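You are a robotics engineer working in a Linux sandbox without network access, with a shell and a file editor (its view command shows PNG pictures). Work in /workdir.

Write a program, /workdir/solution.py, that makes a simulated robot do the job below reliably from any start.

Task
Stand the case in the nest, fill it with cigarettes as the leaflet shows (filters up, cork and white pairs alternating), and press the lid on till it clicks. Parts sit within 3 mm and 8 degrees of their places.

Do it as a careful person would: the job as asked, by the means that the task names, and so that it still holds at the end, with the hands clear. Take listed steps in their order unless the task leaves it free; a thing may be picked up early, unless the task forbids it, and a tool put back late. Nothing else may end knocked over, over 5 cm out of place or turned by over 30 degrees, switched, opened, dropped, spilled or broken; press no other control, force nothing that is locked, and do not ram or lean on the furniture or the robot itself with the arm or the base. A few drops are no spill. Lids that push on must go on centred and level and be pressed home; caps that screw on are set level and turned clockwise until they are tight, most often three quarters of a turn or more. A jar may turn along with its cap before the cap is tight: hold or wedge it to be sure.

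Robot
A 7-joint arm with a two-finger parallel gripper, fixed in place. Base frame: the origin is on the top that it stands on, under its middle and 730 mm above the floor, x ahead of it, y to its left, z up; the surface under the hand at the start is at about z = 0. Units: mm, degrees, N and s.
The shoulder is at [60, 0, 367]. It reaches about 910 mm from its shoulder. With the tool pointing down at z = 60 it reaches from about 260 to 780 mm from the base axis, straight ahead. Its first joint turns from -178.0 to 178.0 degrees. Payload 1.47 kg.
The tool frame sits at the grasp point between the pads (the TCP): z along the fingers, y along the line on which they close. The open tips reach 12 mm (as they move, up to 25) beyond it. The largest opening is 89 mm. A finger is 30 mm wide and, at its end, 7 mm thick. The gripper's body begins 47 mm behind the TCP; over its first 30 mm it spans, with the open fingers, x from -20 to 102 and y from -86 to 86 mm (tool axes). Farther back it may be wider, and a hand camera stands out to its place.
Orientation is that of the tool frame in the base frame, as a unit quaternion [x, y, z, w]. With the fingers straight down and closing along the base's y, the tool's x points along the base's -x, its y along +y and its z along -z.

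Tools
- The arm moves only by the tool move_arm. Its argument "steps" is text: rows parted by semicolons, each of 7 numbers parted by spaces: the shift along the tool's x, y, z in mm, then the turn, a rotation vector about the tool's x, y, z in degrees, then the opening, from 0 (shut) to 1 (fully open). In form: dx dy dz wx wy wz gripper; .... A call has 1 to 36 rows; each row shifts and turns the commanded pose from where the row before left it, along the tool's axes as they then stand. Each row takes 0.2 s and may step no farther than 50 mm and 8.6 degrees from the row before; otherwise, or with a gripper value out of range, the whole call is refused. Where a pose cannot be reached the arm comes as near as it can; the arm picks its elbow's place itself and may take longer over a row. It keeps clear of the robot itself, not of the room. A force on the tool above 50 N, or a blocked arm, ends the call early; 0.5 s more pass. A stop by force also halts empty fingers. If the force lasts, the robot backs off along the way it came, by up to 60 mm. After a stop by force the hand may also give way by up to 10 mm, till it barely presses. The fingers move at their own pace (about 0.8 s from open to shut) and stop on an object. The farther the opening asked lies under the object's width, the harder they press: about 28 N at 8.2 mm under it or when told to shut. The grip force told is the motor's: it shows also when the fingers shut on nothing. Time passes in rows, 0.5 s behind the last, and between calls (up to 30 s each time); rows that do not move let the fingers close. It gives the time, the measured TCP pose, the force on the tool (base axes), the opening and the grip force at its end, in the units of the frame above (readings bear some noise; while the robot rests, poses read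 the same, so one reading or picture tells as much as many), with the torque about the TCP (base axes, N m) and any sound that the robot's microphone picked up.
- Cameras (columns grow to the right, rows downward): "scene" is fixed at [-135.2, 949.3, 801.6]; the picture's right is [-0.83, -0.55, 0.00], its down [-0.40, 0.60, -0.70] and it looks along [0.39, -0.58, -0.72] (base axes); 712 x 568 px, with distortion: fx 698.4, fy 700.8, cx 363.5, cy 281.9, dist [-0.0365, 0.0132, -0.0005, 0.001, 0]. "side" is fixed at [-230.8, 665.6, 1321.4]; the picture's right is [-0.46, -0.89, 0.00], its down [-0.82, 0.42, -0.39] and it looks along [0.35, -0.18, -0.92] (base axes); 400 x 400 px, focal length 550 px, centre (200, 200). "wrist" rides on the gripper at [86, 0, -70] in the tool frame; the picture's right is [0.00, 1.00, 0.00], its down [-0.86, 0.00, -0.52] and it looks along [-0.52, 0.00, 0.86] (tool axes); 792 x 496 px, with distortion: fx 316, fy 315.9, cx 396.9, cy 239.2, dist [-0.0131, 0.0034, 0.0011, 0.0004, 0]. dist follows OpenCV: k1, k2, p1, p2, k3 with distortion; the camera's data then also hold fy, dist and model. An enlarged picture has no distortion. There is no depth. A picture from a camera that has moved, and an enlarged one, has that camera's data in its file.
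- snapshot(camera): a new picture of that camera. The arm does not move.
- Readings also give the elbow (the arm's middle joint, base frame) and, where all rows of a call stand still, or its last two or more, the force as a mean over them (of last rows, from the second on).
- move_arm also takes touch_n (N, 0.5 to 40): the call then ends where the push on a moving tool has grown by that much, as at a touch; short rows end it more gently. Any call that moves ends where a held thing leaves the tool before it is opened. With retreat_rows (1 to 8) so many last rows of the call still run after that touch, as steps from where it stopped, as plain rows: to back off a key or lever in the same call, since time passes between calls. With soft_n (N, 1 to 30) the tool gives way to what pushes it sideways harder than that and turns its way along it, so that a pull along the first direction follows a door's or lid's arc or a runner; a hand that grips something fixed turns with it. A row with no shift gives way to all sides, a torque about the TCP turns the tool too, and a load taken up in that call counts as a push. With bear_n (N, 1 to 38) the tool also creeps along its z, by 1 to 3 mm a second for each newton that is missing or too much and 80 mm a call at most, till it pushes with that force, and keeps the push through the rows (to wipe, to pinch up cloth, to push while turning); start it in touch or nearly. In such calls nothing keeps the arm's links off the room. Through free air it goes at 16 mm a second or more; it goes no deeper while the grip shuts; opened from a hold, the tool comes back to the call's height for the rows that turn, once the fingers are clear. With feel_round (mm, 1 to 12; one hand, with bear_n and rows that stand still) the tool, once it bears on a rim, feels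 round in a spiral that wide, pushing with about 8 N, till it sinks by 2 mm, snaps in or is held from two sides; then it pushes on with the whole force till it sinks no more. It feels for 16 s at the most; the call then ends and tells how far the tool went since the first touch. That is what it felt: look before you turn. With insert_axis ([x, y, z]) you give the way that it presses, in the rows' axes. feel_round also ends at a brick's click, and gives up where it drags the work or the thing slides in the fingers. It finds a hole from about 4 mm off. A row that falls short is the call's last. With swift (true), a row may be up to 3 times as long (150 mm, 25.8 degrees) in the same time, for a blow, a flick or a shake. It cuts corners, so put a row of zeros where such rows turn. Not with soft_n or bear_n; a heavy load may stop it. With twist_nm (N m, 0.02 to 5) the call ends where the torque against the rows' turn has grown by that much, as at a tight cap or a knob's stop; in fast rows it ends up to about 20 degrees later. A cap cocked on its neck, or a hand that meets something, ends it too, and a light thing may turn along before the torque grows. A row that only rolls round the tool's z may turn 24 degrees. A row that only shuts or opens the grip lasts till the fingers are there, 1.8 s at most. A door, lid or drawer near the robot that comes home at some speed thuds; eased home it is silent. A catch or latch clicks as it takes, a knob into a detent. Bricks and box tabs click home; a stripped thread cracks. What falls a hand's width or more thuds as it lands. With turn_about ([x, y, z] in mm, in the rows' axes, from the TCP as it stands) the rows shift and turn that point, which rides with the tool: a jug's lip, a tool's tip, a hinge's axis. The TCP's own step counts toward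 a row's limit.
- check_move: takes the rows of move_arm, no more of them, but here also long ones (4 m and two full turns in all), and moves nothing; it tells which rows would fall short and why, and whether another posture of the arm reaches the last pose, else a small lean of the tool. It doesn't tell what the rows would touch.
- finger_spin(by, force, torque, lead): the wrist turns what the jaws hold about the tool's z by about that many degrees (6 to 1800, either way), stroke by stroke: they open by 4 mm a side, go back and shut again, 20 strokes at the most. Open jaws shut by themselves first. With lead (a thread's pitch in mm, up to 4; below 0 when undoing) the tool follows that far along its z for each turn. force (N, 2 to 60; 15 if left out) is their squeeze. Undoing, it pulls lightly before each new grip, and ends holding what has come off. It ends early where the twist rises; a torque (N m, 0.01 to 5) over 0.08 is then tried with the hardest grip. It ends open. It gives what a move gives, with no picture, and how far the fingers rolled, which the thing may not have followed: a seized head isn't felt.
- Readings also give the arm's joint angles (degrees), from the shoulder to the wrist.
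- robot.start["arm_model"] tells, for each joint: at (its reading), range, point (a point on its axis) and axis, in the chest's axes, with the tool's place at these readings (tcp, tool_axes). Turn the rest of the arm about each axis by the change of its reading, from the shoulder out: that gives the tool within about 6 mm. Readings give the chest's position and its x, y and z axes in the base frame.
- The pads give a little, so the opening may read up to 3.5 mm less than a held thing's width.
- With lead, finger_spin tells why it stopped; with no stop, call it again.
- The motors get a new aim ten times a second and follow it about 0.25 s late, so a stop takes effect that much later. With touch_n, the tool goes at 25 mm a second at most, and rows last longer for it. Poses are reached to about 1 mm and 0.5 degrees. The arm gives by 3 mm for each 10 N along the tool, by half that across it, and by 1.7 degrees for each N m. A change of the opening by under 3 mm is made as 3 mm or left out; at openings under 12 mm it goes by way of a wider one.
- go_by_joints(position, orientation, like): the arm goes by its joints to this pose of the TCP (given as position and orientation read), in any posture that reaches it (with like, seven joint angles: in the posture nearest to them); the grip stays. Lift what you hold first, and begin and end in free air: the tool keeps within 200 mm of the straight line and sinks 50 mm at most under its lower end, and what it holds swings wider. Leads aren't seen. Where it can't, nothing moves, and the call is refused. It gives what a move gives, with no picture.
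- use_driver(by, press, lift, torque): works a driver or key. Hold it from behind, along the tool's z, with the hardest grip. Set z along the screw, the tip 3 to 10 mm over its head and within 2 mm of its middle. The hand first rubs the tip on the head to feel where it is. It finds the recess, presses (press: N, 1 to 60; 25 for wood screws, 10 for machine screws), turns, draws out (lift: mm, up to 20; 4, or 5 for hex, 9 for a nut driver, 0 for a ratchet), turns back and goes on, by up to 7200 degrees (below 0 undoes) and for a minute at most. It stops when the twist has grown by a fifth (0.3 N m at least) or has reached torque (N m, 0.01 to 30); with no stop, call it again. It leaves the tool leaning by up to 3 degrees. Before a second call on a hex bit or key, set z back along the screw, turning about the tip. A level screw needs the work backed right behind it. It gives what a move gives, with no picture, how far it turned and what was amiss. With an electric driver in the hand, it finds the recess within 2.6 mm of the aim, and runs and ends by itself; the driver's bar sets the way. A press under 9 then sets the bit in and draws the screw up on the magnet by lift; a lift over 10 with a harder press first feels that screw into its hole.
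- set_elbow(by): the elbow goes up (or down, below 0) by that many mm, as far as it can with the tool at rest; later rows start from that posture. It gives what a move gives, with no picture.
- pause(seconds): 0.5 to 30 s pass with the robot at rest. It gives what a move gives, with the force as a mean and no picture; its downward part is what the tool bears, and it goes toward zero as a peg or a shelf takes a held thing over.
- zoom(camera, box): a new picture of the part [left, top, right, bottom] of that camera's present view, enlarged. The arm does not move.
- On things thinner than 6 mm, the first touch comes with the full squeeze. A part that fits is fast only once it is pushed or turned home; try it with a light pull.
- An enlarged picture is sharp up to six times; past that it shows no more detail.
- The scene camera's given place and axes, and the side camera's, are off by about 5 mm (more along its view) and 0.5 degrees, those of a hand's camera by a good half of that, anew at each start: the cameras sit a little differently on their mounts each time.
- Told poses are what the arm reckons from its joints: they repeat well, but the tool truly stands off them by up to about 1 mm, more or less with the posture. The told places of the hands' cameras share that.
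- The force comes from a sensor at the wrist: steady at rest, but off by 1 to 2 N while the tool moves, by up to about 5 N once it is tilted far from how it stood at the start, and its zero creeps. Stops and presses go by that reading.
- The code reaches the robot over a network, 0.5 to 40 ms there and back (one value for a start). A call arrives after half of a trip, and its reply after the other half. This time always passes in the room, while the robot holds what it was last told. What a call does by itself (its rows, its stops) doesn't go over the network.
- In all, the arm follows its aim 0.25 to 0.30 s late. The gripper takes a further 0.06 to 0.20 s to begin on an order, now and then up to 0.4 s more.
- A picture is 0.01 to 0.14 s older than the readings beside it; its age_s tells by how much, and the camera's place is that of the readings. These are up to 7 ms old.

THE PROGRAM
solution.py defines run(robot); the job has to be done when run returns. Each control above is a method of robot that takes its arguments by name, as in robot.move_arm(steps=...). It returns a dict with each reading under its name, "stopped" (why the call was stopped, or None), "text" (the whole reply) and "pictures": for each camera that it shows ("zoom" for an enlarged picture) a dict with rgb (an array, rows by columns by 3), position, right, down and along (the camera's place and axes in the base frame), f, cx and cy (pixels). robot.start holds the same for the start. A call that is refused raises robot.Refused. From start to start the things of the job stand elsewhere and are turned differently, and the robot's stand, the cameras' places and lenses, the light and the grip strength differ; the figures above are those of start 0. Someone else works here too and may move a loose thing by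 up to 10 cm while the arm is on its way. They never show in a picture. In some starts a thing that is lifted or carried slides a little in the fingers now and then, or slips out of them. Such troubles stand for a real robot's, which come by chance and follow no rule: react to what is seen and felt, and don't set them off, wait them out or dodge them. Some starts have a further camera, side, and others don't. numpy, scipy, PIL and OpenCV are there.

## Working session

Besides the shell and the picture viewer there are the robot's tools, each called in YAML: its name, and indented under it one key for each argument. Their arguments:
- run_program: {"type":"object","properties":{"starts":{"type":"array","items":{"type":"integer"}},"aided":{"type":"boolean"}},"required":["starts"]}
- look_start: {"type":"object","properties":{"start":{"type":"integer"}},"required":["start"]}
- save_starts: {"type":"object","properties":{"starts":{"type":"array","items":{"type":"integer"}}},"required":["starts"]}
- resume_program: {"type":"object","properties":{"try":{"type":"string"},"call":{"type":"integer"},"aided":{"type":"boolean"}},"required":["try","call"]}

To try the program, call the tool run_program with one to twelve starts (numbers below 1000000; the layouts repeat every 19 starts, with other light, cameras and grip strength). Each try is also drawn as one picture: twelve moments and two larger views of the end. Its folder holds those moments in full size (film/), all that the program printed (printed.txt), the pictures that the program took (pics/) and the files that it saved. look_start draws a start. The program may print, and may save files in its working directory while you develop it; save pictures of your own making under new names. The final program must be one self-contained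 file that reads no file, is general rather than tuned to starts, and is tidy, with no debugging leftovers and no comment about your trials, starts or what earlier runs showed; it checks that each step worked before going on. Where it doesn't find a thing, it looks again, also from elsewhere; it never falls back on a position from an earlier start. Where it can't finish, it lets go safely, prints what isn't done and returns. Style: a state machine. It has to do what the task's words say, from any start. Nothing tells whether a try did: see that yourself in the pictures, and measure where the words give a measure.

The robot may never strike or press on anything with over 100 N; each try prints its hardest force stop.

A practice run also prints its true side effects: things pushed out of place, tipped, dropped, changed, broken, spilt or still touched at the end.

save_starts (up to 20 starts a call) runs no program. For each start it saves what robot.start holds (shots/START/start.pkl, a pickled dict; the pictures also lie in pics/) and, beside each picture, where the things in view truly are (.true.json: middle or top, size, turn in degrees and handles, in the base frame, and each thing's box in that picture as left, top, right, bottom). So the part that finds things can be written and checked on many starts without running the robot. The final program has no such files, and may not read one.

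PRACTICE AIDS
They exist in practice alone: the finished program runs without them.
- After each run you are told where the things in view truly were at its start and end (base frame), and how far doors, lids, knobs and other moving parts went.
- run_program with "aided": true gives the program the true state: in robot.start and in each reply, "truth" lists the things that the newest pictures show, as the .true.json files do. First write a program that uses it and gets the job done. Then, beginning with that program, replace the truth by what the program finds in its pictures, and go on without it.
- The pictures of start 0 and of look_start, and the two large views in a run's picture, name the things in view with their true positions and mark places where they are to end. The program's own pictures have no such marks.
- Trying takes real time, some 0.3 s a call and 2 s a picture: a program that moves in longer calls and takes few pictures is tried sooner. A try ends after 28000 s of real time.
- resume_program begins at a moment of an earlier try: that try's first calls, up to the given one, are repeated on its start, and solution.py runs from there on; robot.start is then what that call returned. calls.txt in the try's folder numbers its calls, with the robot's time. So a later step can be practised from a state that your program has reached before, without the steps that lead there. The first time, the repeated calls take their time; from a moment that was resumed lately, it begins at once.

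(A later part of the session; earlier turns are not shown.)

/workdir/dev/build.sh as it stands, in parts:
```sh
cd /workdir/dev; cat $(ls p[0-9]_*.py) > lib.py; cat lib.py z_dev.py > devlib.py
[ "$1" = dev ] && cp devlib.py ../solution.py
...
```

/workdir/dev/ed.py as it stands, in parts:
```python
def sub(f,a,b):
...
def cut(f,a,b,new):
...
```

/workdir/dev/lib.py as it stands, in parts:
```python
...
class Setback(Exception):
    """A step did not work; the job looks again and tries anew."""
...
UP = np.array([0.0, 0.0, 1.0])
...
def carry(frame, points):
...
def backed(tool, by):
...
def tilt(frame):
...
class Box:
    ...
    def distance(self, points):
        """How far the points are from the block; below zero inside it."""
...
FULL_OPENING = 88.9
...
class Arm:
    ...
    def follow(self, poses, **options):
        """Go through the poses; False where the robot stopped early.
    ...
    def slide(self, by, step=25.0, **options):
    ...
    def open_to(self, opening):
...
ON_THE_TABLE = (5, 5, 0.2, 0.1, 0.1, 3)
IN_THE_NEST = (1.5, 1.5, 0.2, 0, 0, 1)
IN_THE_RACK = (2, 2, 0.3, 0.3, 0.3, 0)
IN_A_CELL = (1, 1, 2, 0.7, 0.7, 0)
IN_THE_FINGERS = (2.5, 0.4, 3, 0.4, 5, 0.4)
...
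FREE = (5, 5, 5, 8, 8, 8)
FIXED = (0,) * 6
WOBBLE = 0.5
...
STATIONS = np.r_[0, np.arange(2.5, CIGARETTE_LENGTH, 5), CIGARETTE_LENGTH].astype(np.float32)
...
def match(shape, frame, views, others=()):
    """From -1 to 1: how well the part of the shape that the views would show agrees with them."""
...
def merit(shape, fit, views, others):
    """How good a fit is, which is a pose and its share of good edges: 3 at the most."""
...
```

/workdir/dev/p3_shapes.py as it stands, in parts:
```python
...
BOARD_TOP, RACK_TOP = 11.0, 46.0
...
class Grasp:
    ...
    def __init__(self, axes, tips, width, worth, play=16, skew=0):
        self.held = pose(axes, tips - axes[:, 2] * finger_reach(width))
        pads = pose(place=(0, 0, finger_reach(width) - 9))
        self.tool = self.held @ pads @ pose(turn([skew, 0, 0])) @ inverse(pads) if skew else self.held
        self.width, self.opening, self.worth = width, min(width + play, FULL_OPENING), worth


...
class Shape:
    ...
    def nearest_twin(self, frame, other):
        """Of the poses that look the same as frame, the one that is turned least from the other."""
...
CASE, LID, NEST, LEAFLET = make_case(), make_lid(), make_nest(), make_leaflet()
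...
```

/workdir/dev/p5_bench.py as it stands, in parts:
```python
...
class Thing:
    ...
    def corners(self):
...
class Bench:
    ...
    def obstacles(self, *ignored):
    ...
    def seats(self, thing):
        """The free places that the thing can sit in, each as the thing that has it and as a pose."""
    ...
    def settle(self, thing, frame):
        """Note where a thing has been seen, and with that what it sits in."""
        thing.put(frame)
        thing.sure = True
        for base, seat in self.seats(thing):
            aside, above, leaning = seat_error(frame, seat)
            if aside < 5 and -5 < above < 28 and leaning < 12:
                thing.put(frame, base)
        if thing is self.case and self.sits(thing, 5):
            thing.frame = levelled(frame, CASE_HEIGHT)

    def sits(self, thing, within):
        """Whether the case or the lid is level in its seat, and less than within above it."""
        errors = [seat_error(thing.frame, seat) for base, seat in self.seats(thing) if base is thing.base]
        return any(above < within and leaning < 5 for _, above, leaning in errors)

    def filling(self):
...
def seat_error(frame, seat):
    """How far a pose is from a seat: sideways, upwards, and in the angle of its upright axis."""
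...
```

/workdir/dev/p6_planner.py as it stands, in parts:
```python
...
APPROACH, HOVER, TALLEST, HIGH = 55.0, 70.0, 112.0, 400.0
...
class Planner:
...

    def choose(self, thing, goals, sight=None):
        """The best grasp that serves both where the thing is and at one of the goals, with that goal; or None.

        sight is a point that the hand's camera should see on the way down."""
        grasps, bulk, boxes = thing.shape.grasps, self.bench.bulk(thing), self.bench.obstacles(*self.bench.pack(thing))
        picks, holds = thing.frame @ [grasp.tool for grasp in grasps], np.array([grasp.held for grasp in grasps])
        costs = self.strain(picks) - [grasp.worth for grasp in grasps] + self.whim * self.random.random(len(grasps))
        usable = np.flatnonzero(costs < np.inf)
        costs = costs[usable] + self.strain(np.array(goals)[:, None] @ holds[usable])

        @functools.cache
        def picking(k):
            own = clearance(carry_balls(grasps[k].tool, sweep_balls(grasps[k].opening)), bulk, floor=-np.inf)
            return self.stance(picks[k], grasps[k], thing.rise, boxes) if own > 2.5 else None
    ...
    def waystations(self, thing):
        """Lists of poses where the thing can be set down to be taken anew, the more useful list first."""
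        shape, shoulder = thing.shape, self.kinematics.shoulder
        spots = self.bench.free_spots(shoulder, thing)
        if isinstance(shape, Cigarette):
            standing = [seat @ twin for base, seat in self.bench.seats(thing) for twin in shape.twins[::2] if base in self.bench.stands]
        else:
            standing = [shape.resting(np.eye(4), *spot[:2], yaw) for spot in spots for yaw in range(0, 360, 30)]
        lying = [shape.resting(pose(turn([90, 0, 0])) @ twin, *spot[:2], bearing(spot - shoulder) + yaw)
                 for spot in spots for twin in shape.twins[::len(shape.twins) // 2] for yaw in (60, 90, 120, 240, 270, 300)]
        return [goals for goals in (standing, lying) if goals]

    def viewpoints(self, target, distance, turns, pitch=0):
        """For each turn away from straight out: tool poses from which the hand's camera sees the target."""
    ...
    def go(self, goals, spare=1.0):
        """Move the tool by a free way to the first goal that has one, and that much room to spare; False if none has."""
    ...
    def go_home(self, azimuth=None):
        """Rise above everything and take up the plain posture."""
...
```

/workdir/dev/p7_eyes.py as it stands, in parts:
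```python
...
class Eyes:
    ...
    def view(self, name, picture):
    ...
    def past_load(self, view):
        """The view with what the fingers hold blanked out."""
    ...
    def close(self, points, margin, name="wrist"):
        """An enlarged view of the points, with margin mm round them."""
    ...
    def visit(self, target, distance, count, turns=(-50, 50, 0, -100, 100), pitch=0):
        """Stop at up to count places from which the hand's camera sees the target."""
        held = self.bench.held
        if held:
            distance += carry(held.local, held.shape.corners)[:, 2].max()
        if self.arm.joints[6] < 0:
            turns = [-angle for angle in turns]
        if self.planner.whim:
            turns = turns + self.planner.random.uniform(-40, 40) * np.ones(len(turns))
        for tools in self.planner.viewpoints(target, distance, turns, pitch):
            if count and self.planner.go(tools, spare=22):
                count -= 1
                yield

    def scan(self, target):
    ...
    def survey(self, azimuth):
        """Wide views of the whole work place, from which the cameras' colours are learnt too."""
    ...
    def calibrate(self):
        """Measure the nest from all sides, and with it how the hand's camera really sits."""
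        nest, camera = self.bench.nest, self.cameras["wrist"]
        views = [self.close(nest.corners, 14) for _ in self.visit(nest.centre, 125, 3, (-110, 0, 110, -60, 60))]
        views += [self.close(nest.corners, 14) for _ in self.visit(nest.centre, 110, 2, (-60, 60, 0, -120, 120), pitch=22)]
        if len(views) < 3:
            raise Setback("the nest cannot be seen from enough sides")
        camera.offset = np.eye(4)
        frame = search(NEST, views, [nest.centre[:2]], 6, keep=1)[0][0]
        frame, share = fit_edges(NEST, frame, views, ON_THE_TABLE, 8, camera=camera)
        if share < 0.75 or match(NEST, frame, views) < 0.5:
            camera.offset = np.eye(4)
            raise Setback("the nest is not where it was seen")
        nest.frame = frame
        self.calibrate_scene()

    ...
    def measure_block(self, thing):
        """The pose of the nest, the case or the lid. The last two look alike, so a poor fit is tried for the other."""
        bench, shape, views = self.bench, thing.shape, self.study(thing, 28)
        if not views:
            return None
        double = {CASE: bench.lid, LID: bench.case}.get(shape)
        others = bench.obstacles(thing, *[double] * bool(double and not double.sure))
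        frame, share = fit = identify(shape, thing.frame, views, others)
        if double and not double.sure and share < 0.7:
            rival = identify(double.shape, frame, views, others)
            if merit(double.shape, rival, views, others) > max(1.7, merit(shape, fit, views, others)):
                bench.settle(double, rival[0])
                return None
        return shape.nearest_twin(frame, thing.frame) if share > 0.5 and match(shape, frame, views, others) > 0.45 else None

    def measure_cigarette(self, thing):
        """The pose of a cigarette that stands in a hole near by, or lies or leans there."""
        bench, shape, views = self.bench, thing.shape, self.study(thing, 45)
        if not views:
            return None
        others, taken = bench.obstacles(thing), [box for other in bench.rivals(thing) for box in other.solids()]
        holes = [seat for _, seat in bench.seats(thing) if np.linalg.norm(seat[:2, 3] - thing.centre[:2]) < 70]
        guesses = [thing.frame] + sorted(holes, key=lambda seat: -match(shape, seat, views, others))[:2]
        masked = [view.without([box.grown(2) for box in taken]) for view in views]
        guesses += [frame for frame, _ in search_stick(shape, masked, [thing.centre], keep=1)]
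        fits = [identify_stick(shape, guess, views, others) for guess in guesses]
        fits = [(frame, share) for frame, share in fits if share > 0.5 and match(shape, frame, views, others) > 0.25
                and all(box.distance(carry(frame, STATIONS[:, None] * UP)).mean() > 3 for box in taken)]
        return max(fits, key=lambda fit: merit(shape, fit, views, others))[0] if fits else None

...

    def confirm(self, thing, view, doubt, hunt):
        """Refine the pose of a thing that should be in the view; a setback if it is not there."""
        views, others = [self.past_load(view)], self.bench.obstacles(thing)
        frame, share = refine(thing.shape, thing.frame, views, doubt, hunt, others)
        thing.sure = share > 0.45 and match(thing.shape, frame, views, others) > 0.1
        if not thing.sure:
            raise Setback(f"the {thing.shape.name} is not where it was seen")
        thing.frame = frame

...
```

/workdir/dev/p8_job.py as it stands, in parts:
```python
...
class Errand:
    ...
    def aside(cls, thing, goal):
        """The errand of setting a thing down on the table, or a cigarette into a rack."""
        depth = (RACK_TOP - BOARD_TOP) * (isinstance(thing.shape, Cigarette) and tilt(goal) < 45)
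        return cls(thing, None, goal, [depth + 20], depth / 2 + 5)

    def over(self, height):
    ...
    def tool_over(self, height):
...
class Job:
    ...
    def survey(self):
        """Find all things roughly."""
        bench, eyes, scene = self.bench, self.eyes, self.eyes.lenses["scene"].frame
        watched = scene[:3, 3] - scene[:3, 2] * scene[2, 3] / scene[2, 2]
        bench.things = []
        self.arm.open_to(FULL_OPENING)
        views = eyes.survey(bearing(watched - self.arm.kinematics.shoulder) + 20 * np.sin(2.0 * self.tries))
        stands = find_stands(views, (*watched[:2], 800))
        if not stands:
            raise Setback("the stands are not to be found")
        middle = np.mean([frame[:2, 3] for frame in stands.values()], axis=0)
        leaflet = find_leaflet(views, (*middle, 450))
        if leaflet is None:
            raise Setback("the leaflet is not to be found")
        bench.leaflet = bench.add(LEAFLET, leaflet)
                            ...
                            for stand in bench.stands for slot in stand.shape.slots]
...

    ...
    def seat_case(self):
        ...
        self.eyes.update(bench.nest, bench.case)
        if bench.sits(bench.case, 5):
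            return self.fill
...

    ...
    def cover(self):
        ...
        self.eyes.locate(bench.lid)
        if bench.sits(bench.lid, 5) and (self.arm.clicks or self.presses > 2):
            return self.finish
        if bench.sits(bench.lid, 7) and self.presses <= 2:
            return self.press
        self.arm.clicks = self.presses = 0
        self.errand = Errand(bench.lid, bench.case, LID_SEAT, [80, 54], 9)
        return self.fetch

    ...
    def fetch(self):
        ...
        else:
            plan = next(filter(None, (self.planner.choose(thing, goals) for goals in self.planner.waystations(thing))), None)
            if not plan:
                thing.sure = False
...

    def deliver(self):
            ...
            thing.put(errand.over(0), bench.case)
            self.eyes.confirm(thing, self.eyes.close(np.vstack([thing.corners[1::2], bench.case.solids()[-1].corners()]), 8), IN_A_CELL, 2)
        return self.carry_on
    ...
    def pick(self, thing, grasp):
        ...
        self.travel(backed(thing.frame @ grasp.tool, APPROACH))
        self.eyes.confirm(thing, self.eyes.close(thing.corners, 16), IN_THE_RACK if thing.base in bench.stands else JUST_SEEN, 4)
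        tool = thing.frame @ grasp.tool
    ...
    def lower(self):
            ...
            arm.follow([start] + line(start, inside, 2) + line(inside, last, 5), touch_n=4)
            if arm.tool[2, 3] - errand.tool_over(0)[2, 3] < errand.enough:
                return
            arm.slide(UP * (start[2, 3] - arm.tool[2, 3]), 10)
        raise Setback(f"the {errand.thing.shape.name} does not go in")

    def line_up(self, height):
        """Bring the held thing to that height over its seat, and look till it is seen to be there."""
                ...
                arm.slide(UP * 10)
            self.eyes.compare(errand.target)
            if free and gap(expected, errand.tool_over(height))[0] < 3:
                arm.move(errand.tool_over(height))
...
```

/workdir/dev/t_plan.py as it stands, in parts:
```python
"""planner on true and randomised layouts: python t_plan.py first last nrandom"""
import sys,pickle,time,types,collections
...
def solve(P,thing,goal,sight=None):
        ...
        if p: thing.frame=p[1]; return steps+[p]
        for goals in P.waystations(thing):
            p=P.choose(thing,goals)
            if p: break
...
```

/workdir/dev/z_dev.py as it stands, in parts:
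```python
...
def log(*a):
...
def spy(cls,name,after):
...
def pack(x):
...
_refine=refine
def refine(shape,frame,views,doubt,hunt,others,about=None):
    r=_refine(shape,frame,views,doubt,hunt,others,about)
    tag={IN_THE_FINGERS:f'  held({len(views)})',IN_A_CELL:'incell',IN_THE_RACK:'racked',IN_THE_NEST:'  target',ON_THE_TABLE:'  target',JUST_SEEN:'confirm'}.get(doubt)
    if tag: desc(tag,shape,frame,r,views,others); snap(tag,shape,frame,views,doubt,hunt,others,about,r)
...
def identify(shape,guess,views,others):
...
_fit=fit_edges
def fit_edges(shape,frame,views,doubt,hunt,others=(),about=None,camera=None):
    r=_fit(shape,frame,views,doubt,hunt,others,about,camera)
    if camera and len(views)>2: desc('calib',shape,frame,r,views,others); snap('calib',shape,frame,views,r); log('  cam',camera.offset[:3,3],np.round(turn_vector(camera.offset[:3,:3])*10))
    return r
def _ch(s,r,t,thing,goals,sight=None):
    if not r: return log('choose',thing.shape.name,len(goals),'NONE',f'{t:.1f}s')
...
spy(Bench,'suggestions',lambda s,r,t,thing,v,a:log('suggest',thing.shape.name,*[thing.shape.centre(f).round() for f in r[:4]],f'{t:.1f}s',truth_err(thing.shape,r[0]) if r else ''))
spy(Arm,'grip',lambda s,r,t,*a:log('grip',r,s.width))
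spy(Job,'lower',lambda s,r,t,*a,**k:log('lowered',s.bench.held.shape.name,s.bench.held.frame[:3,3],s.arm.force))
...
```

```bash
cd /workdir/dev; python - <<'E'
from ed import *
f='p3_shapes.py'
sub(f,"self.width, self.opening, self.worth = width, min(width + play, FULL_OPENING), worth","self.width, self.opening, self.worth, self.skew = width, min(width + play, FULL_OPENING), worth, skew")
f='p6_planner.py'
sub(f,'''    def choose(self, thing, goals, sight=None):
        """The best grasp that serves both where the thing is and at one of the goals, with that goal; or None.

        sight is a point that the hand's camera should see on the way down."""
        grasps, bulk, boxes = thing.shape.grasps, self.bench.bulk(thing), self.bench.obstacles(*self.bench.pack(thing))
''','''    def choose(self, thing, goals, sight=None, skew=False):
        """The best grasp that serves both where the thing is and at one of the goals, with that goal; or None.

        sight is a point that the hand's camera should see on the way down. skew allows grasps that tip the thing."""
        grasps = [grasp for grasp in thing.shape.grasps if skew or not grasp.skew]
        bulk, boxes = self.bench.bulk(thing), self.bench.obstacles(*self.bench.pack(thing))
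''')
sub(f,"        return [goals for goals in (standing, lying) if goals]","        filled = len(self.bench.pack(thing)) > 1\n        return [goals for goals in (standing, [] if filled else lying) if goals]")
f='p5_bench.py'
sub(f,'''    def sits(self, thing, within):
        """Whether the case or the lid is level in its seat, and less than within above it."""
        errors = [seat_error(thing.frame, seat) for base, seat in self.seats(thing) if base is thing.base]
        return any(above < within and leaning < 5 for _, above, leaning in errors)
''','''    def admits(self, thing, frame):
        """Whether a cigarette can be in that pose: it may stand in a hole, but it cannot lie inside anything."""
        axis, upright = carry(frame, STATIONS[:, None] * UP), abs(frame[2, 2]) > 0.94
        holders = [self.case, *self.stands] if upright else []
        solids = [box for other in self.things if other.sure and other is not thing and other not in holders
                  and not (upright and other is self.nest) for box in other.solids()]
        return all(box.distance(axis).min() > -2 and box.distance(axis).mean() > 3 for box in solids)

    def sits(self, thing, within=5, slant=5):
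        """Whether the case or the lid is in its seat, less than within above it and leaning by less than slant."""
        errors = [seat_error(thing.frame, seat) for base, seat in self.seats(thing) if base is thing.base]
        return any(above < within and leaning < slant for _, above, leaning in errors)
''')
sub(f,"self.sits(thing, 5)","self.sits(thing)")
f='p7_eyes.py'
sub(f,'''        for tools in self.planner.viewpoints(target, distance, turns, pitch):
            if count and self.planner.go(tools, spare=22):
                count -= 1
                yield
''','''        stops = 0
        for _ in range(2):
            for tools in self.planner.viewpoints(target, distance, turns, pitch):
                if stops < count and self.planner.go(tools, spare=22):
                    stops += 1
                    yield
            if stops:
                return
            self.planner.go_home()
''')
sub(f,"frame, share = fit_edges(NEST, frame, views, ON_THE_TABLE, 8, camera=camera)","frame, share = fit_edges(NEST, frame, views, ON_THE_TABLE, 8, camera=camera, wobble=WOBBLE / 2)")
sub(f,'''        frame, share = fit = identify(shape, thing.frame, views, others)
        if double and not double.sure and share < 0.7:
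            rival = identify(double.shape, frame, views, others)
            if merit(double.shape, rival, views, others) > max(1.7, merit(shape, fit, views, others)):
                bench.settle(double, rival[0])
                return None
        return shape.nearest_twin(frame, thing.frame) if share > 0.5 and match(shape, frame, views, others) > 0.45 else None
''','''        frame, share = fit = identify(shape, thing.frame, views, others)
        worth = merit(shape, fit, views, others)
        if double and not double.sure and share < 0.75:
            rival = identify(double.shape, frame, views, others)
            if merit(double.shape, rival, views, others) > max(1.9, worth):
                bench.settle(double, rival[0])
                return None
        return shape.nearest_twin(frame, thing.frame) if share > 0.55 and worth > 1.65 else None
''')
sub(f,'''        fits = [(frame, share) for frame, share in fits if share > 0.5 and match(shape, frame, views, others) > 0.25
                and all(box.distance(carry(frame, STATIONS[:, None] * UP)).mean() > 3 for box in taken)]
''','''        fits = [fit for fit in fits if fit[1] > 0.62 and merit(shape, fit, views, others) > 1.75 and bench.admits(thing, fit[0])]
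''')
cut(f,'    def confirm(',None,'''    def recognise(self, thing, view, doubt, hunt):
        """Refine the pose of a thing that should be in the view; False if it is not seen there."""
        views, others = [self.past_load(view)], self.bench.obstacles(thing)
        frame, share = fit = refine(thing.shape, thing.frame, views, doubt, hunt, others)
        thing.sure = share > 0.7 or (share > 0.45 and merit(thing.shape, fit, views, others) > 1.3)
        if thing.sure:
            thing.frame = frame
        return thing.sure

    def confirm(self, thing, points, doubt, hunt):
        """Look closely at the points, and refine the pose of the thing; a setback if it is not there."""
        if not self.recognise(thing, self.close(points, 8 + 2 * hunt), doubt, hunt):
            raise Setback(f"the {thing.shape.name} is not where it was seen")

    def align_scene(self, target, view):
        """Shift the scene camera so that its view has the target where it is known to be; False if it is not there."""
        camera, before = view.camera, view.camera.offset
        others = self.bench.obstacles(target)
        seen = fit_edges(target.shape, target.frame, [self.past_load(view)], FIXED, 2.5, others, camera=camera)[1] > 0.55
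        if not seen:
            camera.offset = before
        return seen

    def compare(self, target):
        """Measure where the target under the held thing is, if there is one, and how that thing sits in the fingers.

        False if it cannot be made out."""
        thing, others = self.bench.held, self.bench.obstacles()
        points = np.vstack([thing.corners] + ([target.solids()[-1].corners()] if target else []))
        views = [self.close(points, 8)]
        if target:
            self.recognise(target, views[0], IN_THE_NEST if target.base else ON_THE_TABLE, 2.5)
            scene = self.close(points, 10, "scene")
            if self.align_scene(target, scene):
                target.sure = True
                views.append(scene)
            if not target.sure:
                raise Setback(f"the {target.shape.name} is not where it was seen")
        for doubt, least in ((IN_THE_FINGERS, 0.45), (FREE, 0.6)):
            frame, share = refine(thing.shape, thing.frame, views, doubt, 5, others, backed(self.arm.tool, -15))
            if share > least:
                thing.frame = frame
                return True
        return False
''')
f='p8_job.py'
sub(f,"bench.sits(bench.case, 5)","bench.sits(bench.case)")
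sub(f,"bench.sits(bench.lid, 5)","bench.sits(bench.lid)")
sub(f,"bench.sits(bench.lid, 7)","bench.sits(bench.lid, 9.5, 8)")
sub(f,"LID_SEAT, [80, 54], 9)","LID_SEAT, [80, 54], 6)")
sub(f,'''        depth = (RACK_TOP - BOARD_TOP) * (isinstance(thing.shape, Cigarette) and tilt(goal) < 45)
        return cls(thing, None, goal, [depth + 20], depth / 2 + 5)
''','''        racked = isinstance(thing.shape, Cigarette) and tilt(goal) < 45
        return cls(thing, None, goal, [55], 22) if racked else cls(thing, None, goal, [40], 30)
''')
sub(f,'''        self.arm.open_to(FULL_OPENING)
        views = eyes.survey(''','''        self.arm.opening = FULL_OPENING
        self.arm.slide(UP * max(0, HIGH - self.arm.tool[2, 3]))
        views = eyes.survey(''')
sub(f,'''            plan = next(filter(None, (self.planner.choose(thing, goals) for goals in self.planner.waystations(thing))), None)
''','''            options = itertools.product((False, True), self.planner.waystations(thing))
            plan = next(filter(None, (self.planner.choose(thing, goals, skew=skew) for skew, goals in options)), None)
''')
sub(f,"self.eyes.confirm(thing, self.eyes.close(np.vstack([thing.corners[1::2], bench.case.solids()[-1].corners()]), 8), IN_A_CELL, 2)","self.eyes.confirm(thing, np.vstack([thing.corners[1::2], bench.case.solids()[-1].corners()]), IN_A_CELL, 2)")
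sub(f,"self.eyes.confirm(thing, self.eyes.close(thing.corners, 16), IN_THE_RACK","self.eyes.confirm(thing, thing.corners, IN_THE_RACK")
sub(f,'''            if arm.tool[2, 3] - errand.tool_over(0)[2, 3] < errand.enough:
                return
''','''            short = arm.tool[2, 3] - errand.tool_over(0)[2, 3]
            if short < errand.enough:
                return
            if errand.thing is self.bench.lid and short < 16:
                self.feel_way()
                return
''')
sub(f,'''    def line_up(self''','''    def feel_way(self):
        """The lid rests on the case's collar: feel round till it sinks over it."""
        self.arm.follow([self.arm.aim] * 2, bear_n=9, feel_round=4, insert_axis=(-self.arm.tool[2, :3]).tolist())

    def line_up(self''')
sub(f,'''            self.eyes.compare(errand.target)
''','''            if not self.eyes.compare(errand.target) and errand.target:
                raise Setback(f"the {errand.thing.shape.name} cannot be made out in the fingers")
''')
f='z_dev.py'
sub(f,"def refine(shape,frame,views,doubt,hunt,others,about=None):\n    r=_refine(shape,frame,views,doubt,hunt,others,about)","def refine(shape,frame,views,doubt,hunt,others,about=None,wobble=0):\n    r=_refine(shape,frame,views,doubt,hunt,others,about,wobble)")
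sub(f,"JUST_SEEN:'confirm'}","JUST_SEEN:'confirm',FREE:'  heldfree'}")
sub(f,"about=None,camera=None):\n    r=_fit(shape,frame,views,doubt,hunt,others,about,camera)","about=None,camera=None,wobble=0):\n    r=_fit(shape,frame,views,doubt,hunt,others,about,camera,wobble)\n    if camera and len(views)==1: log('  scene',shape.name,f'q{r[1]:.2f}')")
sub(f,"def _ch(s,r,t,thing,goals,sight=None):","def _ch(s,r,t,thing,goals,sight=None,skew=False):")
sub(f,"spy(Arm,'grip'","spy(Arm,'untwist',lambda s,r,t,*a:log('untwist',s.joints))\nspy(Job,'feel_way',lambda s,r,t:log('felt',s.arm.tool[2,3]-s.errand.tool_over(0)[2,3]))\nspy(Arm,'grip'")
f='t_plan.py'
sub(f,'''        for goals in P.waystations(thing):
            p=P.choose(thing,goals)''','''        for skew,goals in itertools.product((False,True),P.waystations(thing)):
            p=P.choose(thing,goals,skew=skew)''')
E
sh build.sh dev; grep -n "sits(" p*.py | cut -c1-160
```

```text
p5_bench.py:126:        if thing is self.case and self.sits(thing):
p5_bench.py:137:    def sits(self, thing, within=5, slant=5):
p8_job.py:114:        if bench.sits(bench.case):
p8_job.py:138:        if bench.sits(bench.lid) and (self.arm.clicks or self.presses > 2):
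p8_job.py:140:        if bench.sits(bench.lid, 9.5, 8) and self.presses <= 2:
p8_job.py:216:            if goal is not None and (errand.target is bench.nest or bench.sits(bench.case)):
p8_job.py:241:        if not (self.calibrated and bench.sits(bench.case)):
p8_job.py:246:        if not (self.calibrated and bench.sits(bench.lid) and self.arm.clicks):
```

run_program:
  starts: [38,39,40,41,42,43,44,45]
  aided: true

```text
start 38: the program ran to its end; ended at 498 s after 307 calls; force stops 0; side effects: none; picture: runs/020_start38/film.png
truly, at the start (base frame, mm): packing nest middle [264.0, 480.0, 18.0], turned -153.0 degrees; cigarette case middle [237.0, 216.0, 47.0], turned -38.0 degrees; cork-tipped cigarette middle [225.0, 730.0, 61.0], turned 90.0 degrees; cork-tipped cigarette middle [225.0, 675.0, 61.0], turned 90.0 degrees; cork-tipped cigarette middle [225.0, 620.0, 61.0], turned 90.0 degrees; cork-tipped cigarette middle [305.0, 730.0, 61.0], turned 90.0 degrees; cork-tipped cigarette middle [305.0, 675.0, 61.0], turned 90.0 degrees; cork-tipped cigarette middle [305.0, 620.0, 61.0], turned 90.0 degrees; white-tipped cigarette middle [305.0, 275.0, 61.0], turned 90.0 degrees; white-tipped cigarette middle [305.0, 225.0, 61.0], turned 90.0 degrees; white-tipped cigarette middle [305.0, 175.0, 61.0], turned 90.0 degrees; white-tipped cigarette middle [305.0, 125.0, 61.0], turned 90.0 degrees; case lid middle [380.0, 94.0, 18.0], turned -85.0 degrees; case leaflet middle [534.0, 347.0, 133.0], turned -88.0 degrees; white tip stand middle [265.0, 200.0, 23.0], turned -90.0 degrees
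truly, at the end (base frame, mm): packing nest middle [264.0, 480.0, 18.0], turned -153.0 degrees; cigarette case middle [264.0, 480.0, 50.0], turned 27.0 degrees; cork-tipped cigarette middle [289.0, 487.0, 68.0], turned 72.0 degrees; cork-tipped cigarette middle [266.0, 475.0, 68.0], turned 85.0 degrees; cork-tipped cigarette middle [245.0, 462.0, 68.0], turned 87.0 degrees; cork-tipped cigarette middle [285.0, 497.0, 68.0], turned 87.0 degrees; cork-tipped cigarette middle [261.0, 486.0, 68.0], turned 87.0 degrees; cork-tipped cigarette middle [240.0, 474.0, 68.0], turned 87.0 degrees; white-tipped cigarette middle [273.0, 492.0, 68.0], turned 113.0 degrees; white-tipped cigarette middle [278.0, 480.0, 68.0], turned 100.0 degrees; white-tipped cigarette middle [251.0, 480.0, 68.0], turned 135.0 degrees; white-tipped cigarette middle [257.0, 468.0, 68.0], turned 134.0 degrees; case lid middle [264.0, 480.0, 98.0], turned -153.0 degrees; case leaflet middle [534.0, 347.0, 133.0], turned -88.0 degrees; cork tip stand middle [265.0, 675.0, 23.0], turned -90.0 degrees; white tip stand middle [265.0, 200.0, 23.0], turned -90.0 degrees
Done: the case is filled and shut.
calls 308 cpu 83 mem 248

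start 39: the program ran to its end; ended at 439 s after 287 calls; force stops 0; side effects: none; picture: runs/020_start39/film.png
truly, at the start (base frame, mm): packing nest middle [235.0, 339.0, 18.0], turned 83.0 degrees; cigarette case middle [269.0, 160.0, 47.0], turned -79.0 degrees; cork-tipped cigarette middle [218.0, 614.0, 61.0], turned 93.0 degrees; cork-tipped cigarette middle [220.0, 559.0, 61.0], turned 93.0 degrees; cork-tipped cigarette middle [223.0, 504.0, 61.0], turned 93.0 degrees; cork-tipped cigarette middle [298.0, 618.0, 61.0], turned 93.0 degrees; cork-tipped cigarette middle [300.0, 563.0, 61.0], turned 93.0 degrees; cork-tipped cigarette middle [303.0, 508.0, 61.0], turned 93.0 degrees; white-tipped cigarette middle [355.0, 131.0, 61.0], turned 75.0 degrees; white-tipped cigarette middle [342.0, 83.0, 61.0], turned 75.0 degrees; white-tipped cigarette middle [330.0, 35.0, 61.0], turned 75.0 degrees; white-tipped cigarette middle [317.0, -14.0, 61.0], turned 75.0 degrees; case lid middle [390.0, 0.0, 24.0], turned -49.0 degrees; white tip stand middle [297.0, 69.0, 23.0], turned -105.0 degrees; case leaflet middle [563.0, 319.0, 133.0], turned -89.0 degrees; filter flannel middle [375.0, -153.0, 20.0], its own corners [[363.0, -158.0, 1.0], [298.0, -240.0, 10.0], [328.0, -241.0, 41.0], [498.0, -91.0, 1.0]], 26% lying open
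truly, at the end (base frame, mm): packing nest middle [235.0, 339.0, 18.0], turned 83.0 degrees; cigarette case middle [236.0, 339.0, 50.0], turned -97.0 degrees; cork-tipped cigarette middle [226.0, 315.0, 68.0], turned 83.0 degrees; cork-tipped cigarette middle [229.0, 341.0, 68.0], turned 83.0 degrees; cork-tipped cigarette middle [232.0, 365.0, 68.0], turned 84.0 degrees; cork-tipped cigarette middle [239.0, 314.0, 68.0], turned 83.0 degrees; cork-tipped cigarette middle [242.0, 339.0, 68.0], turned 98.0 degrees; cork-tipped cigarette middle [244.0, 364.0, 68.0], turned 98.0 degrees; white-tipped cigarette middle [241.0, 327.0, 68.0], turned 98.0 degrees; white-tipped cigarette middle [228.0, 328.0, 68.0], turned 113.0 degrees; white-tipped cigarette middle [243.0, 351.0, 68.0], turned 128.0 degrees; white-tipped cigarette middle [231.0, 353.0, 68.0], turned 129.0 degrees; case lid middle [235.0, 340.0, 99.0], turned -97.0 degrees; cork tip stand middle [259.0, 561.0, 23.0], turned -87.0 degrees; white tip stand middle [297.0, 69.0, 23.0], turned -105.0 degrees; case leaflet middle [563.0, 319.0, 133.0], turned -89.0 degrees
Done: the case is filled and shut.
calls 288 cpu 72 mem 249

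start 40: the program ran to its end; ended at 456 s after 287 calls; force stops 0; side effects: none; picture: runs/020_start40/film.png
truly, at the start (base frame, mm): packing nest middle [456.0, 121.0, 18.0], turned -79.0 degrees; cigarette case middle [279.0, -61.0, 47.0], turned -157.0 degrees; cork-tipped cigarette middle [675.0, 357.0, 61.0], turned 45.0 degrees; cork-tipped cigarette middle [636.0, 318.0, 61.0], turned 45.0 degrees; cork-tipped cigarette middle [597.0, 279.0, 61.0], turned 45.0 degrees; cork-tipped cigarette middle [732.0, 301.0, 61.0], turned 45.0 degrees; cork-tipped cigarette middle [693.0, 262.0, 61.0], turned 45.0 degrees; cork-tipped cigarette middle [654.0, 223.0, 61.0], turned 45.0 degrees; white-tipped cigarette middle [410.0, -21.0, 61.0], turned 45.0 degrees; white-tipped cigarette middle [375.0, -57.0, 61.0], turned 45.0 degrees; white-tipped cigarette middle [339.0, -92.0, 61.0], turned 45.0 degrees; white-tipped cigarette middle [304.0, -127.0, 61.0], turned 45.0 degrees; case lid middle [396.0, -136.0, 24.0], turned 19.0 degrees; cork tip stand middle [665.0, 290.0, 23.0], turned -135.0 degrees; white tip stand middle [329.0, -46.0, 23.0], turned -135.0 degrees; case leaflet middle [705.0, -70.0, 133.0], turned -132.0 degrees
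truly, at the end (base frame, mm): packing nest middle [456.0, 121.0, 18.0], turned -79.0 degrees; cigarette case middle [456.0, 120.0, 50.0], turned 101.0 degrees; cork-tipped cigarette middle [455.0, 94.0, 68.0], turned 27.0 degrees; cork-tipped cigarette middle [450.0, 119.0, 68.0], turned 27.0 degrees; cork-tipped cigarette middle [445.0, 143.0, 68.0], turned 41.0 degrees; cork-tipped cigarette middle [468.0, 97.0, 68.0], turned 26.0 degrees; cork-tipped cigarette middle [463.0, 121.0, 68.0], turned 26.0 degrees; cork-tipped cigarette middle [458.0, 145.0, 68.0], turned 57.0 degrees; white-tipped cigarette middle [465.0, 109.0, 68.0], turned 54.0 degrees; white-tipped cigarette middle [453.0, 107.0, 68.0], turned 74.0 degrees; white-tipped cigarette middle [460.0, 133.0, 68.0], turned 74.0 degrees; white-tipped cigarette middle [448.0, 131.0, 68.0], turned 99.0 degrees; case lid middle [456.0, 120.0, 98.0], turned -79.0 degrees; white tip stand middle [329.0, -46.0, 23.0], turned -135.0 degrees; case leaflet middle [705.0, -70.0, 133.0], turned -132.0 degrees; cork tip stand middle [664.0, 290.0, 23.0], turned -135.0 degrees
Done: the case is filled and shut.
calls 288 cpu 72 mem 247

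start 41: the program ran to its end; ended at 762 s after 431 calls; force stops 0; side effects: none; picture: runs/020_start41/film.png
truly, at the start (base frame, mm): packing nest middle [225.0, 371.0, 18.0], turned 95.0 degrees; cigarette case middle [308.0, 724.0, 47.0], turned 3.0 degrees; cork-tipped cigarette middle [325.0, 120.0, 61.0], turned -90.0 degrees; cork-tipped cigarette middle [325.0, 175.0, 61.0], turned -90.0 degrees; cork-tipped cigarette middle [325.0, 230.0, 61.0], turned -90.0 degrees; cork-tipped cigarette middle [245.0, 120.0, 61.0], turned -90.0 degrees; cork-tipped cigarette middle [245.0, 175.0, 61.0], turned -90.0 degrees; cork-tipped cigarette middle [245.0, 230.0, 61.0], turned -90.0 degrees; white-tipped cigarette middle [249.0, 576.0, 61.0], turned -88.0 degrees; white-tipped cigarette middle [247.0, 626.0, 61.0], turned -88.0 degrees; white-tipped cigarette middle [245.0, 676.0, 61.0], turned -88.0 degrees; white-tipped cigarette middle [243.0, 726.0, 61.0], turned -88.0 degrees; case lid middle [383.0, 612.0, 25.0], turned 79.0 degrees; case leaflet middle [5.0, 440.0, 133.0], turned 95.0 degrees
truly, at the end (base frame, mm): packing nest middle [225.0, 371.0, 18.0], turned 95.0 degrees; cigarette case middle [225.0, 371.0, 50.0], turned -84.0 degrees; cork-tipped cigarette middle [140.0, 260.0, 4.0], turned -15.0 degrees; cork-tipped cigarette middle [325.0, 175.0, 61.0], turned -90.0 degrees; cork-tipped cigarette middle [325.0, 230.0, 61.0], turned -90.0 degrees; cork-tipped cigarette middle [215.0, 395.0, 68.0], turned -38.0 degrees; cork-tipped cigarette middle [227.0, 397.0, 68.0], turned 170.0 degrees; cork-tipped cigarette middle [245.0, 230.0, 61.0], turned -90.0 degrees; white-tipped cigarette middle [249.0, 576.0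, 61.0], turned -88.0 degrees; white-tipped cigarette middle [247.0, 626.0, 61.0], turned -88.0 degrees; white-tipped cigarette middle [245.0, 676.0, 61.0], turned -88.0 degrees; white-tipped cigarette middle [243.0, 726.0, 61.0], turned -88.0 degrees; case lid middle [384.0, 613.0, 25.0], turned 80.0 degrees; case leaflet middle [5.0, 440.0, 133.0], turned 95.0 degrees; cork tip stand middle [285.0, 175.0, 23.0], turned 90.0 degrees; white tip stand middle [286.0, 653.0, 23.0], turned 92.0 degrees
fetch: the fingers missed the cork cigarette
fetch: the cork cigarette is not where it was seen
fill: the cork cigarette is not to be found
fill: the cork cigarette is not to be found
fetch: the cork cigarette cannot be taken
fetch: the cork cigarette cannot be taken
fetch: the cork cigarette cannot be taken
fetch: the cork cigarette cannot be taken
fetch: the cork cigarette is not where it was seen
Not done: 8 of the cells have no cigarette of their kind; the lid has not clicked home
calls 432 cpu 202 mem 259

start 42: the program ran to its end; ended at 465 s after 306 calls; force stops 0; side effects: none; picture: runs/020_start42/film.png
truly, at the start (base frame, mm): packing nest middle [216.0, 424.0, 18.0], turned 45.0 degrees; cigarette case middle [190.0, 193.0, 47.0], turned -55.0 degrees; cork-tipped cigarette middle [225.0, 730.0, 61.0], turned 90.0 degrees; cork-tipped cigarette middle [225.0, 675.0, 61.0], turned 90.0 degrees; cork-tipped cigarette middle [225.0, 620.0, 61.0], turned 90.0 degrees; cork-tipped cigarette middle [305.0, 730.0, 61.0], turned 90.0 degrees; cork-tipped cigarette middle [305.0, 675.0, 61.0], turned 90.0 degrees; cork-tipped cigarette middle [305.0, 620.0, 61.0], turned 90.0 degrees; white-tipped cigarette middle [305.0, 275.0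, 61.0], turned 90.0 degrees; white-tipped cigarette middle [305.0, 225.0, 61.0], turned 90.0 degrees; white-tipped cigarette middle [305.0, 175.0, 61.0], turned 90.0 degrees; white-tipped cigarette middle [305.0, 125.0, 61.0], turned 90.0 degrees; case lid middle [342.0, 76.0, 24.0], turned -163.0 degrees; white tip stand middle [265.0, 200.0, 23.0], turned -90.0 degrees; case leaflet middle [545.0, 387.0, 133.0], turned -87.0 degrees; cork tip stand middle [265.0, 675.0, 23.0], turned -90.0 degrees
truly, at the end (base frame, mm): packing nest middle [216.0, 424.0, 18.0], turned 45.0 degrees; cigarette case middle [216.0, 424.0, 50.0], turned 44.0 degrees; cork-tipped cigarette middle [239.0, 437.0, 68.0], turned 90.0 degrees; cork-tipped cigarette middle [222.0, 419.0, 68.0], turned 90.0 degrees; cork-tipped cigarette middle [203.0, 401.0, 68.0], turned 89.0 degrees; cork-tipped cigarette middle [230.0, 446.0, 68.0], turned 89.0 degrees; cork-tipped cigarette middle [212.0, 428.0, 68.0], turned 89.0 degrees; cork-tipped cigarette middle [195.0, 410.0, 68.0], turned 90.0 degrees; case lid middle [216.0, 424.0, 98.0], turned 44.0 degrees; white tip stand middle [265.0, 200.0, 23.0], turned -90.0 degrees; case leaflet middle [545.0, 387.0, 133.0], turned -87.0 degrees; cork tip stand middle [265.0, 675.0, 23.0], turned -90.0 degrees
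Done: the case is filled and shut.
calls 307 cpu 74 mem 247

start 43: the program ran to its end; ended at 494 s after 304 calls; force stops 0; side effects: none; picture: runs/020_start43/film.png
truly, at the start (base frame, mm): packing nest middle [504.0, 165.0, 18.0], turned -13.0 degrees; cigarette case middle [365.0, -145.0, 18.0], turned 17.0 degrees; cork-tipped cigarette middle [672.0, 413.0, 61.0], turned 42.0 degrees; cork-tipped cigarette middle [631.0, 377.0, 61.0], turned 42.0 degrees; cork-tipped cigarette middle [590.0, 340.0, 61.0], turned 42.0 degrees; cork-tipped cigarette middle [725.0, 353.0, 61.0], turned 42.0 degrees; cork-tipped cigarette middle [684.0, 317.0, 61.0], turned 42.0 degrees; cork-tipped cigarette middle [643.0, 281.0, 61.0], turned 42.0 degrees; white-tipped cigarette middle [424.0, 41.0, 61.0], turned 38.0 degrees; white-tipped cigarette middle [384.0, 11.0, 61.0], turned 38.0 degrees; white-tipped cigarette middle [345.0, -20.0, 61.0], turned 38.0 degrees; white-tipped cigarette middle [305.0, -50.0, 61.0], turned 38.0 degrees; case lid middle [344.0, 54.0, 29.0], turned -107.0 degrees; white tip stand middle [340.0, 27.0, 23.0], turned -142.0 degrees; case leaflet middle [701.0, -5.0, 133.0], turned -136.0 degrees; cork tip stand middle [658.0, 347.0, 23.0], turned -138.0 degrees
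truly, at the end (base frame, mm): packing nest middle [504.0, 165.0, 18.0], turned -13.0 degrees; cigarette case middle [504.0, 165.0, 50.0], turned 167.0 degrees; cork-tipped cigarette middle [478.0, 164.0, 68.0], turned 33.0 degrees; cork-tipped cigarette middle [503.0, 159.0, 68.0], turned 32.0 degrees; cork-tipped cigarette middle [527.0, 153.0, 68.0], turned 32.0 degrees; cork-tipped cigarette middle [481.0, 177.0, 68.0], turned 32.0 degrees; cork-tipped cigarette middle [507.0, 171.0, 68.0], turned 32.0 degrees; cork-tipped cigarette middle [531.0, 166.0, 68.0], turned 32.0 degrees; white-tipped cigarette middle [518.0, 167.0, 68.0], turned 62.0 degrees; white-tipped cigarette middle [515.0, 155.0, 68.0], turned 62.0 degrees; case lid middle [504.0, 165.0, 98.0], turned -13.0 degrees; case leaflet middle [701.0, -5.0, 133.0], turned -136.0 degrees; white tip stand middle [340.0, 27.0, 23.0], turned -142.0 degrees; cork tip stand middle [658.0, 347.0, 23.0], turned -139.0 degrees
Done: the case is filled and shut.
calls 305 cpu 78 mem 247

start 44: the program ran to its end; ended at 446 s after 290 calls; force stops 0; side effects: none; picture: runs/020_start44/film.png
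truly, at the start (base frame, mm): packing nest middle [555.0, 98.0, 18.0], turned -125.0 degrees; cigarette case middle [506.0, -9.0, 23.0], turned 121.0 degrees; cork-tipped cigarette middle [683.0, 354.0, 61.0], turned 40.0 degrees; cork-tipped cigarette middle [641.0, 318.0, 61.0], turned 40.0 degrees; cork-tipped cigarette middle [599.0, 283.0, 61.0], turned 40.0 degrees; cork-tipped cigarette middle [734.0, 293.0, 61.0], turned 40.0 degrees; cork-tipped cigarette middle [692.0, 257.0, 61.0], turned 40.0 degrees; cork-tipped cigarette middle [650.0, 222.0, 61.0], turned 40.0 degrees; white-tipped cigarette middle [420.0, -43.0, 61.0], turned 37.0 degrees; white-tipped cigarette middle [380.0, -73.0, 61.0], turned 37.0 degrees; white-tipped cigarette middle [340.0, -103.0, 61.0], turned 37.0 degrees; white-tipped cigarette middle [300.0, -133.0, 61.0], turned 37.0 degrees; case lid middle [369.0, -162.0, 24.0], turned 76.0 degrees
truly, at the end (base frame, mm): packing nest middle [555.0, 98.0, 18.0], turned -125.0 degrees; cigarette case middle [555.0, 98.0, 50.0], turned 55.0 degrees; cork-tipped cigarette middle [565.0, 122.0, 68.0], turned 27.0 degrees; cork-tipped cigarette middle [549.0, 102.0, 68.0], turned 25.0 degrees; cork-tipped cigarette middle [534.0, 81.0, 68.0], turned 25.0 degrees; cork-tipped cigarette middle [574.0, 115.0, 68.0], turned 25.0 degrees; cork-tipped cigarette middle [560.0, 94.0, 68.0], turned 25.0 degrees; cork-tipped cigarette middle [546.0, 74.0, 68.0], turned 24.0 degrees; white-tipped cigarette middle [567.0, 105.0, 68.0], turned 52.0 degrees; white-tipped cigarette middle [557.0, 112.0, 68.0], turned 55.0 degrees; white-tipped cigarette middle [552.0, 84.0, 68.0], turned 71.0 degrees; white-tipped cigarette middle [542.0,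 92.0, 68.0], turned 75.0 degrees; case lid middle [555.0, 98.0, 98.0], turned 55.0 degrees; case leaflet middle [709.0, -51.0, 133.0], turned -133.0 degrees; cork tip stand middle [667.0, 286.0, 23.0], turned -140.0 degrees; white tip stand middle [336.0, -56.0, 23.0], turned -144.0 degrees
Done: the case is filled and shut.
calls 291 cpu 73 mem 247

start 45: the program ran to its end; ended at 483 s after 304 calls; force stops 0; side effects: none; picture: runs/020_start45/film.png
truly, at the start (base frame, mm): packing nest middle [269.0, 354.0, 18.0], turned -39.0 degrees; cigarette case middle [217.0, 72.0, 47.0], turned -155.0 degrees; cork-tipped cigarette middle [231.0, 621.0, 61.0], turned 86.0 degrees; cork-tipped cigarette middle [228.0, 566.0, 61.0], turned 86.0 degrees; cork-tipped cigarette middle [224.0, 511.0, 61.0], turned 86.0 degrees; cork-tipped cigarette middle [311.0, 615.0, 61.0], turned 86.0 degrees; cork-tipped cigarette middle [307.0, 560.0, 61.0], turned 86.0 degrees; cork-tipped cigarette middle [304.0, 505.0, 61.0], turned 86.0 degrees; white-tipped cigarette middle [328.0, 166.0, 61.0], turned 82.0 degrees; white-tipped cigarette middle [320.0, 117.0, 61.0], turned 82.0 degrees; white-tipped cigarette middle [313.0, 67.0, 61.0], turned 82.0 degrees; white-tipped cigarette middle [306.0, 18.0, 61.0], turned 82.0 degrees; case lid middle [376.0, 36.0, 24.0], turned -47.0 degrees; case leaflet middle [549.0, 255.0, 133.0], turned -92.0 degrees; white tip stand middle [277.0, 98.0, 23.0], turned -98.0 degrees; filter flannel middle [375.0, -153.0, 20.0], its own corners [[363.0, -158.0, 1.0], [298.0, -240.0, 10.0], [328.0, -241.0, 41.0], [498.0, -91.0, 1.0]], 26% lying open
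truly, at the end (base frame, mm): packing nest middle [269.0, 354.0, 18.0], turned -39.0 degrees; cigarette case middle [270.0, 354.0, 50.0], turned -39.0 degrees; cork-tipped cigarette middle [286.0, 333.0, 68.0], turned 65.0 degrees; cork-tipped cigarette middle [294.0, 343.0, 68.0], turned 66.0 degrees; cork-tipped cigarette middle [254.0, 374.0, 68.0], turned 81.0 degrees; white-tipped cigarette middle [284.0, 350.0, 68.0], turned 96.0 degrees; white-tipped cigarette middle [276.0, 341.0, 68.0], turned 111.0 degrees; white-tipped cigarette middle [264.0, 366.0, 68.0], turned 126.0 degrees; white-tipped cigarette middle [257.0, 356.0, 68.0], turned 140.0 degrees; case lid middle [270.0, 354.0, 99.0], turned -39.0 degrees; cork tip stand middle [268.0, 563.0, 23.0], turned -94.0 degrees; case leaflet middle [549.0, 255.0, 133.0], turned -92.0 degrees; white tip stand middle [277.0, 98.0, 23.0], turned -98.0 degrees
Done: the case is filled and shut.
calls 305 cpu 84 mem 247
```

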